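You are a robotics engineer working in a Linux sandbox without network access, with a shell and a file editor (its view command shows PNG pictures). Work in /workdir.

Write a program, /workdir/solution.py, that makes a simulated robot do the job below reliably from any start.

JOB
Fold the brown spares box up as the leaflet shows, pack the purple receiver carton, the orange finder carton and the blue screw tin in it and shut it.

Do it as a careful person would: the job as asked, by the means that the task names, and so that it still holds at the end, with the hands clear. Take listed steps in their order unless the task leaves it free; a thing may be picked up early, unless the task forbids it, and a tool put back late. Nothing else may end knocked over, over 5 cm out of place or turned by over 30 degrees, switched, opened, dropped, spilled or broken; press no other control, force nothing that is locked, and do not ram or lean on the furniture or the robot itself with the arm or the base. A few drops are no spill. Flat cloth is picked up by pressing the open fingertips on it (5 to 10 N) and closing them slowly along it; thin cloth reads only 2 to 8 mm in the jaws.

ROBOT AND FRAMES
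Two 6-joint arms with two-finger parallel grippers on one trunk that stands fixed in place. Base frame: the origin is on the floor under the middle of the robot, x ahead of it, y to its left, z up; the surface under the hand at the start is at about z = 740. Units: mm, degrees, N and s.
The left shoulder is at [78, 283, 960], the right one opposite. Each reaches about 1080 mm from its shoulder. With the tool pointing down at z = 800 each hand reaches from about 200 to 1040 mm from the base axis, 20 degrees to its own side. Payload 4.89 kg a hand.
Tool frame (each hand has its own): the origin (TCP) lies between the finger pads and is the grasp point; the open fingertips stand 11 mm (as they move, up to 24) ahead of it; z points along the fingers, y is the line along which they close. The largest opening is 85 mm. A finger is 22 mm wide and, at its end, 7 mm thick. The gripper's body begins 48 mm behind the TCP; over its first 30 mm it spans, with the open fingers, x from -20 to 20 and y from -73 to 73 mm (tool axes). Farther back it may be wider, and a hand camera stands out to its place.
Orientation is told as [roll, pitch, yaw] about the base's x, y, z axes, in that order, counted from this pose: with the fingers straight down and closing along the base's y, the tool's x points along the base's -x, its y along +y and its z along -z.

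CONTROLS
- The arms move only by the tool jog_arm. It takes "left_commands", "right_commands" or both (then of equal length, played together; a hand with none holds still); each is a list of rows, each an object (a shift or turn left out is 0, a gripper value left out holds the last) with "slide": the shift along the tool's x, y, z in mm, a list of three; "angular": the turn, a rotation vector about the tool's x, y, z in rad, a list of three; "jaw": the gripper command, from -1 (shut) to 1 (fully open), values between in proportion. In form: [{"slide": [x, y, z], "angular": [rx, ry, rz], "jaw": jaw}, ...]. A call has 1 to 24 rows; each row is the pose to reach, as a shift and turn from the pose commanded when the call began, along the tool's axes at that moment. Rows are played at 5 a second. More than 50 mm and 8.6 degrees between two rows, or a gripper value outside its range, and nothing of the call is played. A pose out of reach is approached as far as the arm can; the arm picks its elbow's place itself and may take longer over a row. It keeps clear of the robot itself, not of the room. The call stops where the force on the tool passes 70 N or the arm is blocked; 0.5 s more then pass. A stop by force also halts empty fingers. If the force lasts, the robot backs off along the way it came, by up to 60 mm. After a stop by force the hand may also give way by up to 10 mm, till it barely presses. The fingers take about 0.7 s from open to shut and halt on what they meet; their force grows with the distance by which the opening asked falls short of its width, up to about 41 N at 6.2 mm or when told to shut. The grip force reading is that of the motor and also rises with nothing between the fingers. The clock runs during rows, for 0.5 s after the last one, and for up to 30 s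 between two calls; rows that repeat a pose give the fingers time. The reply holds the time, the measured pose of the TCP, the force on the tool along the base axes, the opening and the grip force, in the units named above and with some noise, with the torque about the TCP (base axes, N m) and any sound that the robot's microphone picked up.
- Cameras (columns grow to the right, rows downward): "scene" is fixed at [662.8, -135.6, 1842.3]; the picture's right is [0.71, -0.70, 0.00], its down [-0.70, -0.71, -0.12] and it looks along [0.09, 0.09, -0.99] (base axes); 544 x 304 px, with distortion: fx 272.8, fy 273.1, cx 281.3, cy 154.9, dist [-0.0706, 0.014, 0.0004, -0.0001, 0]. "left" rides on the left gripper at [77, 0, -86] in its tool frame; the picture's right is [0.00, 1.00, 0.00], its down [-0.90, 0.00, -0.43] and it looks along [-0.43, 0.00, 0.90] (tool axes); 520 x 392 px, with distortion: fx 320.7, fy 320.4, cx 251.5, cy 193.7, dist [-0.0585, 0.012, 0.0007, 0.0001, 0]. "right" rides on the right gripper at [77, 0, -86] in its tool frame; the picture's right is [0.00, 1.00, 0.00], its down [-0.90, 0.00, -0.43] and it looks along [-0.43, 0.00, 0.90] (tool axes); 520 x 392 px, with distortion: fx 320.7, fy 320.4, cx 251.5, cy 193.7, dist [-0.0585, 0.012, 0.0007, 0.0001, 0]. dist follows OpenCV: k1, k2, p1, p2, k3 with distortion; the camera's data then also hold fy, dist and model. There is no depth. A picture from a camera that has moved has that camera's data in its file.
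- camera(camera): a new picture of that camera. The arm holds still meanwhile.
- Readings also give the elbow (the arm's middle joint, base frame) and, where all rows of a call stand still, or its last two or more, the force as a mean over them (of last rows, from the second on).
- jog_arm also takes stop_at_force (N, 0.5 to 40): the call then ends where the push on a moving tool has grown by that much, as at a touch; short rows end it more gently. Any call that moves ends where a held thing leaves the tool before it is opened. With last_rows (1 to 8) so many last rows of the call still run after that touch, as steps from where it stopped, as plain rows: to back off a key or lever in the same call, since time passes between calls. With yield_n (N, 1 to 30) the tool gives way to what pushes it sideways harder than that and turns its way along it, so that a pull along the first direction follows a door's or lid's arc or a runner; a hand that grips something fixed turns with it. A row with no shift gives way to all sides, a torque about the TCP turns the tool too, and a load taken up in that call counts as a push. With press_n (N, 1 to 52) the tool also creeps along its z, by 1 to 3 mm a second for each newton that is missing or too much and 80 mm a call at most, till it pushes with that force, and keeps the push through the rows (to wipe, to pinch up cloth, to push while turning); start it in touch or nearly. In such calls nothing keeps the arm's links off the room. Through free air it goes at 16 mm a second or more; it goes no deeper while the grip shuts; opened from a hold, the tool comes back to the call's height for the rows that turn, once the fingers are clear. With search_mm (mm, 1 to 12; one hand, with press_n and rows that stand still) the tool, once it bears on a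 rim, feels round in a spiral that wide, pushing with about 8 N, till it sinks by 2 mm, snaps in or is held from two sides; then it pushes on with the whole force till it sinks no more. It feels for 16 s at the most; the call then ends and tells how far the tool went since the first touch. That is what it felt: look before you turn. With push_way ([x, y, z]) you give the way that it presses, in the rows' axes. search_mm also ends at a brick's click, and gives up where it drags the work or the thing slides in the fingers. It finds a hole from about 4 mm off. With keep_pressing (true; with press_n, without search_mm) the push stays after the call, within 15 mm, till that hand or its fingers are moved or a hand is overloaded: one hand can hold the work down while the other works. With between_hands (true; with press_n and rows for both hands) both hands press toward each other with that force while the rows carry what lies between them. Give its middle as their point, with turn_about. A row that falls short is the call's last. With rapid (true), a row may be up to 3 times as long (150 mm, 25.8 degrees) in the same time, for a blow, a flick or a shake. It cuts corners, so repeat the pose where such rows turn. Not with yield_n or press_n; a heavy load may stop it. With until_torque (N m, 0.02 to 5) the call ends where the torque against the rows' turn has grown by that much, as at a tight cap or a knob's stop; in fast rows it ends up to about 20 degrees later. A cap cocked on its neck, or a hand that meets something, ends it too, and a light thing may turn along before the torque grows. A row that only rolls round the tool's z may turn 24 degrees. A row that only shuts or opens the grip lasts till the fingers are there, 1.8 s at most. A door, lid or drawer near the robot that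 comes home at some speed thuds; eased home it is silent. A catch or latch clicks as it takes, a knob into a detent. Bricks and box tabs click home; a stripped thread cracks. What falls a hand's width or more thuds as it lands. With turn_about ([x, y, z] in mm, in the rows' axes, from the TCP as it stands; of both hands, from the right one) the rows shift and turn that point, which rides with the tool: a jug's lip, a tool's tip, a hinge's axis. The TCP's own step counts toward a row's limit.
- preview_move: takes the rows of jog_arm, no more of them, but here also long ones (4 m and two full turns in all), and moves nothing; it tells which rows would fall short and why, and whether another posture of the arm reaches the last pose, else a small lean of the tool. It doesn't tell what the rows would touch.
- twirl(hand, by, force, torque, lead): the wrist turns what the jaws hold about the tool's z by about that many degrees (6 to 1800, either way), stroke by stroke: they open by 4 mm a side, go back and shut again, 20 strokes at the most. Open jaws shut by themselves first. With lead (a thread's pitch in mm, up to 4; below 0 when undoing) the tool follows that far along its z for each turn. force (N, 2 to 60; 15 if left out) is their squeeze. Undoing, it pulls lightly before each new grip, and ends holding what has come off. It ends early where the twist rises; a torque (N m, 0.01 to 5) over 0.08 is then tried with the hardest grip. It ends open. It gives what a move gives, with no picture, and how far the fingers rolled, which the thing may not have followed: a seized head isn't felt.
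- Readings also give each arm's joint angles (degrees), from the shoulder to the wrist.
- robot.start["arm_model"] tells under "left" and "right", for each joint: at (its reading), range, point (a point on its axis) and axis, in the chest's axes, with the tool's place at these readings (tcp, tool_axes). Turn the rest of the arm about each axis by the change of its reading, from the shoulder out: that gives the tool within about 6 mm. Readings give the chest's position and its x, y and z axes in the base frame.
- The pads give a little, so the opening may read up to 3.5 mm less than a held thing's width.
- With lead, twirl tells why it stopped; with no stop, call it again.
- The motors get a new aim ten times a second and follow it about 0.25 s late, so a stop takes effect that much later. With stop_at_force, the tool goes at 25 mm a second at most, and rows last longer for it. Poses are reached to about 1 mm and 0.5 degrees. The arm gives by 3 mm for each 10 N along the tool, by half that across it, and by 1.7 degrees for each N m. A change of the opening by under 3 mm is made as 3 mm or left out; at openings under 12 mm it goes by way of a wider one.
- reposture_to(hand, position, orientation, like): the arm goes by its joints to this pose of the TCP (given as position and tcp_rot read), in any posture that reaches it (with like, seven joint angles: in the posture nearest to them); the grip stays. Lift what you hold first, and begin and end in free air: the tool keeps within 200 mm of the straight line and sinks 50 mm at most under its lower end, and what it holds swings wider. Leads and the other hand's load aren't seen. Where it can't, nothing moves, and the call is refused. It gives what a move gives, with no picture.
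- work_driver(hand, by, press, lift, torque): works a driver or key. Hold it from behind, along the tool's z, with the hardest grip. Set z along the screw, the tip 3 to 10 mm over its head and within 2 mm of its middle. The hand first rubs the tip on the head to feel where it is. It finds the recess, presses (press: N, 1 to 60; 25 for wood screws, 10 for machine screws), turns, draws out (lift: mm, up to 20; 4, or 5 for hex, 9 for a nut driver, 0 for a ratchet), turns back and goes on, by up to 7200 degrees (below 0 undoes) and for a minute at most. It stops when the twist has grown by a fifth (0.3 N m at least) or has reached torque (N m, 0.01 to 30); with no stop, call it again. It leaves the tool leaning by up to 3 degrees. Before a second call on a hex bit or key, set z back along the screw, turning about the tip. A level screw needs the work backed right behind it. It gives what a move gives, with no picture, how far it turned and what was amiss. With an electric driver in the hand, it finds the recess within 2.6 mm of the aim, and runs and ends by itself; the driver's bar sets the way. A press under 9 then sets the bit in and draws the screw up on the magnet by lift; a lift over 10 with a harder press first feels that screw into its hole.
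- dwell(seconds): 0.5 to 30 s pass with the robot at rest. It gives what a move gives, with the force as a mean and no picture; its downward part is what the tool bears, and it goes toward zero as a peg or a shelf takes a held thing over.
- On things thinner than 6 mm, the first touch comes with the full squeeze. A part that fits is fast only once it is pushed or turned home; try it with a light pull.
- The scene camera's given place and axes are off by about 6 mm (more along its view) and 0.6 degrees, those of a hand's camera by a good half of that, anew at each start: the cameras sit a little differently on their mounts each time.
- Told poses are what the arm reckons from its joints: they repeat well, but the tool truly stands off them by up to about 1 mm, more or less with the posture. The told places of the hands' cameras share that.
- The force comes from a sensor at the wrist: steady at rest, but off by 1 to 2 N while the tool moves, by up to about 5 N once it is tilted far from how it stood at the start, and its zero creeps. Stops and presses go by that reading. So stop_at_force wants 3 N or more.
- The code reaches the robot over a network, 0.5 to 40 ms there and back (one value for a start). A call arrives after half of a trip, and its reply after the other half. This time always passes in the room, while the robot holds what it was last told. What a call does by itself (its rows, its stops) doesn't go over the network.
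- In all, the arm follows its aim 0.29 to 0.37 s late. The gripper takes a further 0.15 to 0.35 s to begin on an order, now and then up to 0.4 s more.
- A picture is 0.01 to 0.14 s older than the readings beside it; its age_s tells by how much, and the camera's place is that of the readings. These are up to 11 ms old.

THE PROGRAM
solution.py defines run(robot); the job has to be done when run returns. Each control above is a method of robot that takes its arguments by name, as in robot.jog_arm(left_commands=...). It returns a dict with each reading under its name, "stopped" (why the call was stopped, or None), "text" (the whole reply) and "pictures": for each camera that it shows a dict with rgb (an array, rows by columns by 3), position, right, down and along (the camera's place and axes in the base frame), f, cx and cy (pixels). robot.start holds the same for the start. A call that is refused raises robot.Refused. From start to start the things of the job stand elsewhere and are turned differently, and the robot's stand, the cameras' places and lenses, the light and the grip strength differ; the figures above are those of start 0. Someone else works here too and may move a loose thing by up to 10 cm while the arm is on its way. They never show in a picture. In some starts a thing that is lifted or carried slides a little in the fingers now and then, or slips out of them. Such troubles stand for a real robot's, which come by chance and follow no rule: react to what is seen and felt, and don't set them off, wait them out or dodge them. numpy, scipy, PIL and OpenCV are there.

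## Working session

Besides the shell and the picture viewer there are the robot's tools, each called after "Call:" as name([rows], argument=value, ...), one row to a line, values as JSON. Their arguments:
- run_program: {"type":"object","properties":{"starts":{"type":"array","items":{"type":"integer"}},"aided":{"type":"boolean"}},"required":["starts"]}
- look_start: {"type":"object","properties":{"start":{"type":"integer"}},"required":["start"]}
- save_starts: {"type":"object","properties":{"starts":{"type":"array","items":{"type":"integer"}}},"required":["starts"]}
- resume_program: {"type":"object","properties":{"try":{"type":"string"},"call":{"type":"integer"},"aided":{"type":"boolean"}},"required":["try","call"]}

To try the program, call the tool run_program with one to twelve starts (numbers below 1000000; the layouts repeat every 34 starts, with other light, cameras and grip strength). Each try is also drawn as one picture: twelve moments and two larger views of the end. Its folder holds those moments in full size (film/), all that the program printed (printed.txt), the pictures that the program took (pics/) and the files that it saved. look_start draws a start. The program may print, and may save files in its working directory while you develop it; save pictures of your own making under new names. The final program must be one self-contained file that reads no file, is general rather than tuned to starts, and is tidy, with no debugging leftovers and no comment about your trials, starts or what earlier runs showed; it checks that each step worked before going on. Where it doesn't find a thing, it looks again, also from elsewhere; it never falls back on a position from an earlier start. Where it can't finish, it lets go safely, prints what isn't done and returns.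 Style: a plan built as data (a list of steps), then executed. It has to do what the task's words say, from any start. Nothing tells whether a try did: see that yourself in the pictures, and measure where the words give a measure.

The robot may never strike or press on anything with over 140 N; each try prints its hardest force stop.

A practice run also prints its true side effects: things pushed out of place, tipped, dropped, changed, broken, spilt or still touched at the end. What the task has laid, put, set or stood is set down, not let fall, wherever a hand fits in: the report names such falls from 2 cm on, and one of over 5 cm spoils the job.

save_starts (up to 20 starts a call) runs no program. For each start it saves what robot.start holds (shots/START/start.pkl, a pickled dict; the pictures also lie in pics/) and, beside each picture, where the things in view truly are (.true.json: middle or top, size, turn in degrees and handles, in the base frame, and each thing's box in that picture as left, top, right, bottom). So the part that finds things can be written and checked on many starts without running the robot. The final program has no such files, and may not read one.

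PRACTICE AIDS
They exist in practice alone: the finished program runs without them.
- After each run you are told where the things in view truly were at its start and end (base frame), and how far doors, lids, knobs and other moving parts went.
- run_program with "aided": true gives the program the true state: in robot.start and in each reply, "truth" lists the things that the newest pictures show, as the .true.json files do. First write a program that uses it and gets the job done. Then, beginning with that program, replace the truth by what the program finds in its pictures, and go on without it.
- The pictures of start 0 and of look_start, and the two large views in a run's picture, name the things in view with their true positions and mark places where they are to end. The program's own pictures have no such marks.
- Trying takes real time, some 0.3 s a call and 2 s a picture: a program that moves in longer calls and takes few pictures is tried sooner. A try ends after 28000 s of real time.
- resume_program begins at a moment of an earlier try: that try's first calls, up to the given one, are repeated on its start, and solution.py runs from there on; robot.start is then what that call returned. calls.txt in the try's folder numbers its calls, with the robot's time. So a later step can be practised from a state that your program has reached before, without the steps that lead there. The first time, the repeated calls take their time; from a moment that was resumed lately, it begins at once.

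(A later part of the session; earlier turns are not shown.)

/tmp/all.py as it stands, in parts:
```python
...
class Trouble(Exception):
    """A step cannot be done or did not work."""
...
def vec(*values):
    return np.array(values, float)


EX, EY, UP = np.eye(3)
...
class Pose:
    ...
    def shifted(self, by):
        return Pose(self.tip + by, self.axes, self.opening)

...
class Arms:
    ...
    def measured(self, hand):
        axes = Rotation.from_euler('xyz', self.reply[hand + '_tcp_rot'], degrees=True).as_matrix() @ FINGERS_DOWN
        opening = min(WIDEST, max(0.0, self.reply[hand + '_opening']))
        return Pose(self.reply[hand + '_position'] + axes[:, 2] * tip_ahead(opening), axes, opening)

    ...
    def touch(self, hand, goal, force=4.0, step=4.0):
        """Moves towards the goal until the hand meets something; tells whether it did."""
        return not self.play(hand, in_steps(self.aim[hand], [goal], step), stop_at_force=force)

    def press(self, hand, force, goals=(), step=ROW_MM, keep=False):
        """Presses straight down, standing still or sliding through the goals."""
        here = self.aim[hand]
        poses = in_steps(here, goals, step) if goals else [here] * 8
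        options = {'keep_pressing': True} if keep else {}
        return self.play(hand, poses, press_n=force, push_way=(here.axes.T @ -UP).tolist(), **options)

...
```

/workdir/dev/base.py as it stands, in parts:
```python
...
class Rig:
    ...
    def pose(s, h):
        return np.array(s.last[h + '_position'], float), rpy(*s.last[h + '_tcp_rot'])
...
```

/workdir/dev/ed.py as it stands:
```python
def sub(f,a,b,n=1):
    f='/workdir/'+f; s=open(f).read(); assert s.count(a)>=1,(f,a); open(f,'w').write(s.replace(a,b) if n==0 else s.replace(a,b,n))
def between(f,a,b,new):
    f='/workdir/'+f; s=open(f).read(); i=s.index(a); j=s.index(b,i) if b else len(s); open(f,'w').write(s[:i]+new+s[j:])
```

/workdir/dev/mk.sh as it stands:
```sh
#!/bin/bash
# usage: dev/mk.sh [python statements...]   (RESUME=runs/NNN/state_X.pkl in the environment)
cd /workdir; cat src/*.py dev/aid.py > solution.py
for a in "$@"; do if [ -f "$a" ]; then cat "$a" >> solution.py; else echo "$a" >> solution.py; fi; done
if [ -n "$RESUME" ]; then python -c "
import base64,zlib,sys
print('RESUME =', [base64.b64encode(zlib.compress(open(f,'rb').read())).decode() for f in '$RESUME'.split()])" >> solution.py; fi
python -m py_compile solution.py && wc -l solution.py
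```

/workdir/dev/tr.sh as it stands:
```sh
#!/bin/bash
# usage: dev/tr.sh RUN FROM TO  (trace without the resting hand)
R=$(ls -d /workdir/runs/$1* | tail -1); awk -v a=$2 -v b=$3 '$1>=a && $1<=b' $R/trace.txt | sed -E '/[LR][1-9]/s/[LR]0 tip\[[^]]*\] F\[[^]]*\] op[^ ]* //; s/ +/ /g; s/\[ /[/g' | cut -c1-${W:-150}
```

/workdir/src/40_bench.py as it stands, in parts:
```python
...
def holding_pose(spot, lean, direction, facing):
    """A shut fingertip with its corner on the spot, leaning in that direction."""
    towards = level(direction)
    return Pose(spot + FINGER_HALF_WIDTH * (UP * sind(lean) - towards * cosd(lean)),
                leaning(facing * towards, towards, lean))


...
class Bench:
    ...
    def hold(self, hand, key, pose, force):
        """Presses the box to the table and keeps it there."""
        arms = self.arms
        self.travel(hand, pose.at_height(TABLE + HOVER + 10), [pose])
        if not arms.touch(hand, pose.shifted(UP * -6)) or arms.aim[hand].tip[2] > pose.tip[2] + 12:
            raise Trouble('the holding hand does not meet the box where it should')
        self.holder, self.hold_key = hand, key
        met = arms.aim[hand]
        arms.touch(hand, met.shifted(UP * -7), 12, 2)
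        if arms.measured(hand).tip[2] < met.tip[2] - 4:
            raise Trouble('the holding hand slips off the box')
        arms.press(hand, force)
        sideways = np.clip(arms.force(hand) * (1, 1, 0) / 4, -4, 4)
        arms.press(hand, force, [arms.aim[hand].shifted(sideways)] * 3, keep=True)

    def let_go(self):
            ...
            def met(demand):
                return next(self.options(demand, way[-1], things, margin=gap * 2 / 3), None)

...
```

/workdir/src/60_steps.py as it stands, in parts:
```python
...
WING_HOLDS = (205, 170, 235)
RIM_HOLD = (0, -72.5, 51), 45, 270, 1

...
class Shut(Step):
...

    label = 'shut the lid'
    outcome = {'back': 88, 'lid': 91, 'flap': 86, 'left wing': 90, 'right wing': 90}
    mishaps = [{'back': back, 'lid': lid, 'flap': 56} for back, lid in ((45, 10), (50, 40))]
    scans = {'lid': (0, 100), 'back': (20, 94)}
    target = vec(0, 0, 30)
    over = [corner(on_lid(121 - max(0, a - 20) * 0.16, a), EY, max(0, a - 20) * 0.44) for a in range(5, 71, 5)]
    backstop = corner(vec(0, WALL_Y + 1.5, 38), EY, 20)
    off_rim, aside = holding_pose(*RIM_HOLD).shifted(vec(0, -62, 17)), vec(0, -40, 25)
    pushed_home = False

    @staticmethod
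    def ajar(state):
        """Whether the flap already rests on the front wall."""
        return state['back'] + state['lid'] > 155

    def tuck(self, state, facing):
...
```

```bash
cd /workdir && for r in runs/073* runs/074*; do n=$(grep "press the tabs" $r/log.txt | head -1 | sed -E 's/\[([0-9]+).*/\1/'); echo "$(basename $r) $(tail -1 $r/log.txt | grep -oE '(inner|top)=[0-9]+' | tr '\n' ' ') | $(grep -A4 'press the tabs' $r/log.txt | grep -- '->' | head -1)"; W=130 dev/tr.sh $(basename $r) $((n+1)) $((n+14)) | grep -A1 -E "press=(15|30)" | cut -d' ' -f3-; done
```

```text
073_start141 inner=91 top=88  |   -> True front=89 top=91 inner=88
R8 tip[0.4 -72.2 51.8] F[4.3 0.8 13. ] op0.0/18 press=15 inner=97 top=82
R8 tip[0.1 -72.1 50.9] F[8.7 2.5 27.8] op0.0/17 press=30 front=89 inner=88 top=91
R5 tip[0. -72. 76.9] F[0.8 -0.3 0.1] op0.0/21 
073_start172 inner=85 top=94  |   -> True front=89 top=91 inner=88
R8 tip[0.4 -70.4 51. ] F[1.6 -1.3 12.8] op0.0/17 press=15 inner=93 top=86
R8 tip[0.4 -70.1 50.6] F[2.9 -4.2 27.6] op0.0/17 press=30 front=91 inner=88 top=91
R5 tip[0.9 -71.7 77.3] F[0.5 -0.4 0.1] op0.0/22 front=89
073_start176 inner=90 top=89  |   -> True front=89 top=91 inner=89
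L8 tip[0.2 -70.7 51.6] F[-4. -0.1 13.7] op0.0/17 press=15 inner=93 top=86
L8 tip[0.3 -70.4 51.1] F[-5.6 -0.9 28.2] op0.0/17 press=30 inner=89 top=90
L5 tip[0.1 -71.8 76.9] F[-0.6 -0.1 -0.4] op0.0/22 front=89 top=91
073_start180 inner=89 top=90  |   -> True front=89 top=90 inner=89
L8 tip[0.6 -70.7 52.1] F[-2.9 0.1 13.2] op0.0/19 press=15 inner=94 top=85
L8 tip[0.5 -70.3 51.1] F[-6.1 -0.9 28.2] op0.0/19 press=30 inner=89 top=90
L5 tip[0.3 -71.5 77. ] F[0.4 -0. 0.3] op0.0/23 front=89
073_start181 inner=93 top=86  |   -> True front=89 top=90 inner=89
L8 tip[-0.1 -71.3 51.5] F[-2.6 -0.2 13.3] op0.0/35 press=15 front=90 inner=93 top=86
L8 tip[-0. -70.5 50.8] F[-6. -1.6 28.1] op0.0/35 press=30 inner=89 top=90
L5 tip[-0.3 -72.1 76.9] F[-0.4 -0.5 -0.2] op0.0/34 front=89
073_start184 inner=88 top=91  |   -> True front=89 top=94 inner=85
R8 tip[0.2 -73.3 51.6] F[-0.1 2.2 13.4] op0.0/11 press=15 back=-1 front=89 inner=96 top=84
R8 tip[0.3 -74.9 50.8] F[0.4 2.2 27.2] op0.0/11 press=30 inner=85 tilt=3 top=94
R5 tip[-0. -71.9 73.9] F[0.4 -0.4 -0.6] op0.0/17 back=0 tilt=0
074_start178 inner=88 top=91  |   -> True front=89 top=91 inner=88
L8 tip[0.4 -71.8 51.4] F[-3.6 0.1 13.3] op0.0/26 press=15 inner=95 top=84
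L8 tip[0.7 -71.7 51. ] F[-8.1 0.3 27.9] op0.0/26 press=30 front=89 inner=88 top=91
L5 tip[0.2 -71.9 76.6] F[0.1 0.2 0.5] op0.0/30 
074_start187 inner=85 top=94  |   -> True front=89 top=91 inner=89
R8 tip[-0.5 -69.9 51.5] F[3.6 -0.2 13.4] op0.0/32 press=15 inner=93 top=86
R8 tip[-0.7 -69.2 50.8] F[4.7 -0.7 27.7] op0.0/32 press=30 inner=89 top=90
R5 tip[-0.4 -71.2 77.6] F[-0.3 -0.3 -0.3] op0.0/33 front=89 top=91
074_start191 inner=96 top=83  |   -> True front=89 top=90 inner=89
R8 tip[0.6 -70.6 51.2] F[2.5 -0.5 13.6] op0.0/31 press=15 front=90
R8 tip[0.5 -70.4 50.7] F[4.5 -3.2 27.9] op0.0/31 press=30 front=91 inner=89 top=90
R5 tip[0.4 -71.6 77.6] F[1.2 -0.2 -0.8] op0.0/33 front=89
074_start198 inner=93 top=87  |   -> True front=89 top=91 inner=88
L8 tip[0. -70.7 51.7] F[-4.2 -0.5 13.4] op0.0/22 press=15 front=90 inner=93 top=86
L8 tip[-0.1 -70.3 51.2] F[-8.7 0.1 27.7] op0.0/22 press=30 inner=88 top=91
L5 tip[-0.4 -71.8 75.7] F[-0.3 -0.3 -0.8] op0.0/25 front=89
074_start199 inner=91 top=88  |   -> True front=89 top=90 inner=89
R8 tip[0.1 -70.8 50.8] F[0.3 -0.1 13.6] op0.0/21 press=15 inner=94 top=85
R8 tip[-0. -70.3 50.4] F[2.3 -2.3 27.7] op0.0/21 press=30 front=91 inner=89 top=90
R5 tip[0.4 -72.1 76.9] F[-0.5 -0.2 -0.3] op0.0/25 front=89
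074_start203 inner=89 top=90  |   -> True front=89 top=90 inner=89
R8 tip[-0.5 -71.6 51.9] F[1.4 0.5 13.1] op0.0/23 press=15 front=90 inner=94 top=85
R8 tip[-0.6 -70.8 51. ] F[4.6 0.1 27.7] op0.0/23 press=30 inner=89 top=90
R5 tip[0.3 -71.9 77.4] F[-0. 0.3 0.4] op0.0/26 front=89
```

```bash
cd /workdir && for r in 074_start187 074_start191 073_start181; do n=$(grep "press the tabs" runs/$r/log.txt | head -1 | sed -E 's/\[([0-9]+).*/\1/'); echo $r; grep -E "^\[" runs/$r/log.txt | cut -c1-50 | awk -v n=$n -F'[[ ]' '$2>=n' | tr '\n' ';'; echo; W=220 dev/tr.sh $r $((n+8)) 500 | grep -E "top=" | cut -c1-190; done
```

```text
074_start187
[172 401s] press the tabs home ('right', (0, 1), N;[187 428s] fold the back wall up ('left', (0, 1), ;[202 487s] fold the left wing up ('left', (10, 1),;[218 526s] fold the right wing up ('right', (10, 1;[244 592s] move;[256 620s] fold the flap up ('right', (10, 1), ((-;[279 666s] set the box on its floor ('right', (0, ;[296 706s] pack the purple receiver carton ('right;[310 730s] pack the orange finder carton ('right',;[324 753s] pack the blue screw tin ('right', (12, ;[340 791s] shut the lid ('right', (0, 1), ((0, -72;[352 808s] shut the lid ('right', (0, 1), ((0, -72;[359 818s] shut the lid ('right', (0, 1), ((0, -72;
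182 421s R8 tip[-0.5 -69.9 51.5] F[3.6 -0.2 13.4] op0.0/32 press=15 inner=93 top=86
183 424s R8 tip[-0.7 -69.2 50.8] F[4.7 -0.7 27.7] op0.0/32 press=30 inner=89 top=90
184 425s R5 tip[-0.4 -71.2 77.6] F[-0.3 -0.3 -0.3] op0.0/33 front=89 top=91
196 458s L24 tip[0.7 40.8 155.4] F[-0.8 -2. 4.3] op0.0/32 front=90 inner=96 ls=89 rs=89 tilt=74 top=83
344 800s L3 tip[-0.1 -64.5 31.2] F[-1.4 -0.2 2.3] op0.0/34 press=20 keep_=True back=32 front=89 lbe=85 lid=-3 rbe=84 tilt=0 top=84
345 801s R1 tip[-36.5 31. 294.2] F[1.3 -1.4 -0.4] op0.0/34 inner=94 top=85
346 802s R1 tip[-36.5 31. 294.3] F[1.2 -1.5 -0.3] op0.0/34 inner=91 lid=-2 tilt=3 top=88
348 804s R2 tip[-36.8 30.9 364.9] F[0.5 -0.7 -0.1] op0.0/34 back=33 inner=89 tilt=4 top=90
362 826s L8 tip[-0.1 -64. 58.4] F[-2.4 -0.1 17.1] op0.0/32 press=20 front=90 inner=88 top=91
363 828s L3 tip[-0.2 -64.4 58.4] F[-2. 0.7 20.1] op0.0/32 press=20 keep_=True inner=87 top=92
367 836s R21 tip[-0.3 265.5 155.5] F[-0.3 -0.5 0.2] op0.0/34 inner=86 top=93
368 841s R23 tip[-0.6 -2.2 123.4] F[0.9 0.3 0.6] op0.0/32 inner=85 lid=49 top=94
074_start191
[211 498s] press the tabs home ('right', (0, 1), N;[226 526s] fold the back wall up ('right', (0, 1),;[242 584s] fold the left wing up ('left', (0, 1), ;[268 651s] fold the right wing up ('right', (10, 1;[294 710s] move;[306 739s] fold the flap up ('left', (0, 1), ((30,;[329 788s] set the box on its floor ('left', (0, 1;[345 825s] pack the purple receiver carton ('left';[359 848s] pack the orange finder carton ('right',;[374 878s] pack the blue screw tin ('right', (12, ;[390 913s] shut the lid ('left', (0, 1), ((0, -72.;
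222 520s R8 tip[0.5 -70.4 50.7] F[4.5 -3.2 27.9] op0.0/31 press=30 front=91 inner=89 top=90
236 556s R24 tip[-0. 42.3 155.9] F[-1.2 -1.9 2.6] op0.0/31 back=74 front=90 inner=98 lbe=88 tilt=74 top=81
394 922s R3 tip[-0.3 -64.8 59.1] F[0.4 -2.1 19.7] op0.0/31 press=20 keep_=True inner=97 lfe=90 top=82
395 925s L14 tip[47.5 3.9 294.1] F[-0.9 -0.1 -0.9] op0.0/32 inner=96 top=83
073_start181
[177 402s] press the tabs home ('left', (0, 1), No;[192 431s] fold the back wall up ('left', (0, 1), ;[208 489s] fold the right wing up ('right', (0, 1);[234 554s] move;[248 587s] fold the left wing up ('left', (10, 1),;[271 638s] fold the flap up ('right', (10, 1), ((-;[295 690s] set the box on its floor ('right', (0, ;[312 733s] pack the purple receiver carton ('right;[329 759s] pack the orange finder carton ('left', ;[346 792s] pack the blue screw tin ('right', (12, ;[364 833s] shut the lid ('right', (0, 1), ((0, -72;
187 423s L8 tip[-0.1 -71.3 51.5] F[-2.6 -0.2 13.3] op0.0/35 press=15 front=90 inner=93 top=86
188 425s L8 tip[-0. -70.5 50.8] F[-6. -1.6 28.1] op0.0/35 press=30 inner=89 top=90
202 461s L24 tip[0.3 42.1 155.6] F[-0.3 -2. 3. ] op0.0/35 back=73 front=90 inner=93 rbe=88 rs=89 tilt=74 top=86
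```

```bash
cd /workdir && cat > /tmp/e.py <<'EOF'
from ed import *
sub('src/40_bench.py', """        met = arms.aim[hand]
        arms.touch(hand, met.shifted(UP * -7), 12, 2)
        if arms.measured(hand).tip[2] < met.tip[2] - 4:
            raise Trouble('the holding hand slips off the box')
        arms.press(hand, force)
""", """        arms.press(hand, force)
        if arms.measured(hand).tip[2] < pose.tip[2] - 7:
            raise Trouble('the holding hand slips off the box')
""")
sub('src/60_steps.py', "RIM_HOLD = (0, -72.5, 51)", "RIM_HOLD = (0, -74.5, 51)")
sub('src/60_steps.py', "holding_pose(*RIM_HOLD).shifted(vec(0, -62, 17))", "holding_pose(*RIM_HOLD).shifted(vec(0, -60, 17))")
EOF
PYTHONPATH=dev python /tmp/e.py; grep -hE "press=50 *( |$)" runs/07[34]*/trace.txt | grep -v keep | grep -oE "[LR]8 tip\[[^]]*\]" | sed -E 's/.* ([-0-9.]+) *\]/\1/' | sort -n | uniq -c | tr '\n' ' '; RESUME=runs/074_start187/state_340.pkl dev/mk.sh "OVERRIDE=False"
```

```text
2120 solution.py
```

Call:
resume_program(try="074_start187", call=340, aided=true)

```text
start 187: the program ran to its end; ended at 870 s after 34 calls; force stops 0; side effects: none; picture: runs/077_start187/film.png
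truly, at the start (base frame, mm): brown spares box middle [567.0, -7.0, 741.0], turned -96.0 degrees; purple receiver carton middle [360.0, -171.0, 749.0], turned -146.0 degrees; brown spares box inside top [569.0, -8.0, 743.0], turned -96.0 degrees; orange finder carton middle [396.0, 151.0, 749.0], turned 80.0 degrees; blue screw tin middle [962.0, -152.0, 749.0], turned -30.0 degrees; leaflet middle [770.0, 295.0, 873.0], turned -13.0 degrees; brown spares box left back ear middle [678.0, 92.0, 741.0], turned to 0.0 degrees (shut 90.0, open 0.0); brown spares box left side middle [579.0, 103.0, 741.0], turned to 0.0 degrees (shut 90.0, open 0.0); brown spares box right lid wing middle [755.0, -128.0, 741.0], turned to 0.0 degrees (shut 90.0, open 0.0); brown spares box right back ear middle [656.0, -128.0, 741.0], turned to 0.0 degrees (shut 90.0, open 0.0); brown spares box left lid wing middle [776.0, 72.0, 741.0], turned to 0.0 degrees (shut 90.0, open 0.0); brown spares box left front ear middle [477.0, 113.0, 741.0], turned to -0.0 degrees (shut 90.0, open 0.0); brown spares box back wall middle [668.0, -18.0, 741.0], turned to -0.0 degrees (shut 90.0, open 0.0); brown spares box right side middle [556.0, -118.0, 741.0], turned to 0.0 degrees (shut 90.0, open 0.0); brown spares box lid middle [763.0, -28.0, 741.0], turned to 0.0 degrees (shut 90.0, open 0.0); brown spares box front wall middle [467.0, 3.0, 741.0], turned to -0.0 degrees (shut 90.0, open 0.0)
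truly, at the end (base frame, mm): brown spares box middle [567.0, -3.0, 741.0], turned -110.0 degrees; purple receiver carton middle [567.0, 33.0, 752.0], turned -110.0 degrees; brown spares box inside top [569.0, -3.0, 743.0], turned -110.0 degrees; orange finder carton middle [544.0, -34.0, 752.0], turned 70.0 degrees; blue screw tin middle [609.0, -18.0, 752.0], turned 70.0 degrees; brown spares box right lid wing middle [544.0, -79.0, 769.0], turned to 97.3 degrees (shut 90.0, open 0.0); brown spares box right side middle [537.0, -84.0, 766.0], turned to 89.5 degrees (shut 90.0, open 0.0); brown spares box wall top middle [498.0, 22.0, 789.0], turned to 90.9 degrees (shut 90.0, open 0.0); brown spares box lid middle [574.0, -5.0, 788.0], turned to 94.0 degrees (shut 90.0, open 0.0); brown spares box lid flap middle [506.0, 20.0, 766.0], turned to 85.6 degrees (shut 90.0, open 0.0); brown spares box inner wall middle [502.0, 21.0, 766.0], turned to 88.2 degrees (shut 90.0, open 0.0); brown spares box front wall middle [495.0, 24.0, 766.0], turned to 89.4 degrees (shut 90.0, open 0.0); brown spares box right back ear middle [615.0, -84.0, 766.0], turned to 89.4 degrees (shut 90.0, open 0.0); brown spares box back wall middle [640.0, -30.0, 766.0], turned to 87.5 degrees (shut 90.0, open 0.0); brown spares box left side middle [597.0, 78.0, 766.0], turned to 89.9 degrees (shut 90.0, open 0.0); leaflet middle [770.0, 295.0, 873.0], turned -13.0 degrees
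truly, parts that move: brown spares box left back ear turns from 90 (shut) to 0 (open) degrees: 0 at the start, 0 to 90 on the way, 89.4 at the end; brown spares box left side turns from 90 (shut) to 0 (open) degrees: 0 at the start, 0 to 89.9 on the way, 89.9 at the end; brown spares box right lid wing turns from 90 (shut) to 0 (open) degrees: 0 at the start, 0 to 98 on the way, 97.3 at the end; brown spares box right back ear turns from 90 (shut) to 0 (open) degrees: 0 at the start, 0 to 90 on the way, 89.4 at the end; brown spares box left lid wing turns from 90 (shut) to 0 (open) degrees: 0 at the start, 0 to 97.3 on the way, 96.9 at the end; brown spares box left front ear turns from 90 (shut) to 0 (open) degrees: -0 at the start, -0 to -0 on the way, -0 at the end; brown spares box back wall turns from 90 (shut) to 0 (open) degrees: -0 at the start, -0 to 90.5 on the way, 87.5 at the end; brown spares box right side turns from 90 (shut) to 0 (open) degrees: 0 at the start, 0 to 89.5 on the way, 89.5 at the end
```

```bash
cd /workdir && cat $(ls -d runs/077* | tail -1)/log.txt | cut -c1-200; W=160 dev/tr.sh 077 340 380
```

```text
[340 791s] shut the lid ('right', (0, 1), ((0, -74.5, 51), 45, 270, 1))
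  see#0 r ok d=(-0.3 0.7 -0.1) 0.4s 
  see#1 r ok d=(-0.1 0.7 -0.3) back 87/88 lid 92/94 rw 90/97 lw 90/97 2.6s 
  -> True back=88 lid=94 flap=86 lw=97 rw=97
The box is folded, packed and shut.
end: 374 calls 870s cpu 4s back=88 flap=86 front=89 inner=88 lbe=89 ls=90 lw=97 lid=94 rbe=89 rs=90 rw=97 top=91
341 794s L12 tip[0.5 -66.7 91.1] F[-2. -1.8 0.4] op0.0/34 back=39 flap=58 front=89 inner=96 lbe=86 ls=90 lw=97 rbe=85 rs=89 rw=98 top=83
342 796s L10 tip[0.7 -66. 59.7] F[-1.4 -0.1 1.2] op0.0/32 stop_=4.0 STOP 
343 799s L8 tip[0.7 -65. 58.5] F[-2.1 -0.7 16.7] op0.0/32 press=20 front=90 inner=90 top=90
344 800s L3 tip[0.7 -65. 58.4] F[-2.3 -0.5 19.9] op0.0/31 press=20 keep_=True inner=89
345 801s R1 tip[-37.1 30.4 295.1] F[0.6 -0.7 -0.1] op0.0/34 
346 802s R1 tip[-37.2 30.5 295.2] F[0.6 -0.6 0. ] op0.0/34 
348 807s R21 tip[-0.4 249.1 177.7] F[-0.7 -1.3 -0.3] op0.0/33 
349 813s R22 tip[-0.2 -0.5 122.6] F[-0.1 -0.1 1.6] op0.0/32 back=90 inner=88 lid=49 rbe=90 top=91
350 815s L4 tip[-0.6 -66.5 65.9] F[-2. -1.3 -0.4] op0.0/33 front=89
351 816s L3 tip[-0.3 -126.2 75.5] F[-1. -1.1 -0.3] op0.0/34 
352 817s R4 tip[-0.5 -18.4 85.5] F[-0. -0.5 1.7] op0.0/32 lbe=90 lid=70
353 821s L13 tip[0.1 -103.8 118.3] F[-1.6 -1.1 -0.1] op34.0/0 
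354 822s L4 tip[0.4 -63.5 93.8] F[-1.3 -2.4 -0.2] op34.3/0 flap=65
355 825s R4 tip[-1. 101.8 83.8] F[0.9 -0.7 0. ] op0.0/34 back=89 lid=71
356 826s R2 tip[-0.8 101.6 33.7] F[0.1 -0.4 0.6] op0.0/34 
357 827s R3 tip[-1.4 87.9 33.7] F[0.9 -0.3 0.1] op0.0/34 
358 828s L2 tip[0.1 -59.4 93.2] F[0.2 -2.6 1.3] op34.0/0 back=88 flap=72 lbe=89 lid=72 rbe=89
359 829s L3 tip[0.2 -52.2 91.7] F[-1.3 -4. 1.3] op38.3/1 back=87 flap=87
360 830s L3 tip[0.1 -44.5 91.6] F[-0.8 -4.3 0.9] op42.9/1 flap=101
361 832s L3 tip[0.3 -43. 85.9] F[-1.7 -4.3 1.5] op42.9/1 back=86 flap=106 lid=75
362 833s L3 tip[0.3 -43.6 78. ] F[-1.8 -4.3 1.9] op42.9/1 lid=78
363 834s L3 tip[0.6 -44.1 71.3] F[-1.1 -3.6 0.4] op42.9/1 flap=105 lid=80
364 837s L5 tip[0.4 -41.3 64.2] F[0.2 -5.5 3.1] op42.2/3 stop_=9 flap=106 lid=83
365 838s L3 tip[0.1 -46.5 61.9] F[-0.1 -0.6 0.7] op54.5/0 back=87 flap=92 lid=84
366 841s L5 tip[1. -48.3 53.4] F[-0.6 0.2 1.9] op54.5/0 stop_=12 back=88 flap=86 lid=94 rw=97
367 854s L0 tip[1.1 -48.4 53.2] F[-0.1 0.6 1.3] op54.5/0 R0 tip[-1. 87.8 33.6] F[0.7 -0.6 -0.6] op0.0/34 secon=12 rs=90
368 855s L4 tip[0.3 -52.8 102.7] F[0.8 -0. 0.2] op54.5/0 
369 857s R7 tip[-0.4 107.5 104.4] F[0.6 -0.5 -0.3] op0.0/34 
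370 863s L0 tip[0.3 -52.7 102.7] F[0.9 0. -0. ] op54.5/0 R0 tip[-0.5 107.5 104.2] F[0.6 -0.3 -0.3] op0.0/34 secon=5 
371 867s L17 tip[-139.9 -211. 198.2] F[0.7 0.4 0.1] op54.5/0 
372 869s R8 tip[119. -65.7 210.6] F[-0.5 1.5 -1.4] op0.0/33 
373 870s R1 tip[118.9 -65.7 210.6] F[-0.5 1.3 -1. ] op0.0/34 
```

```bash
cd /workdir && cat src/*.py > solution.py && python -m py_compile solution.py && awk 'length>120' solution.py | wc -l && cp solution.py old/final_v1.py
```

```text
0
```

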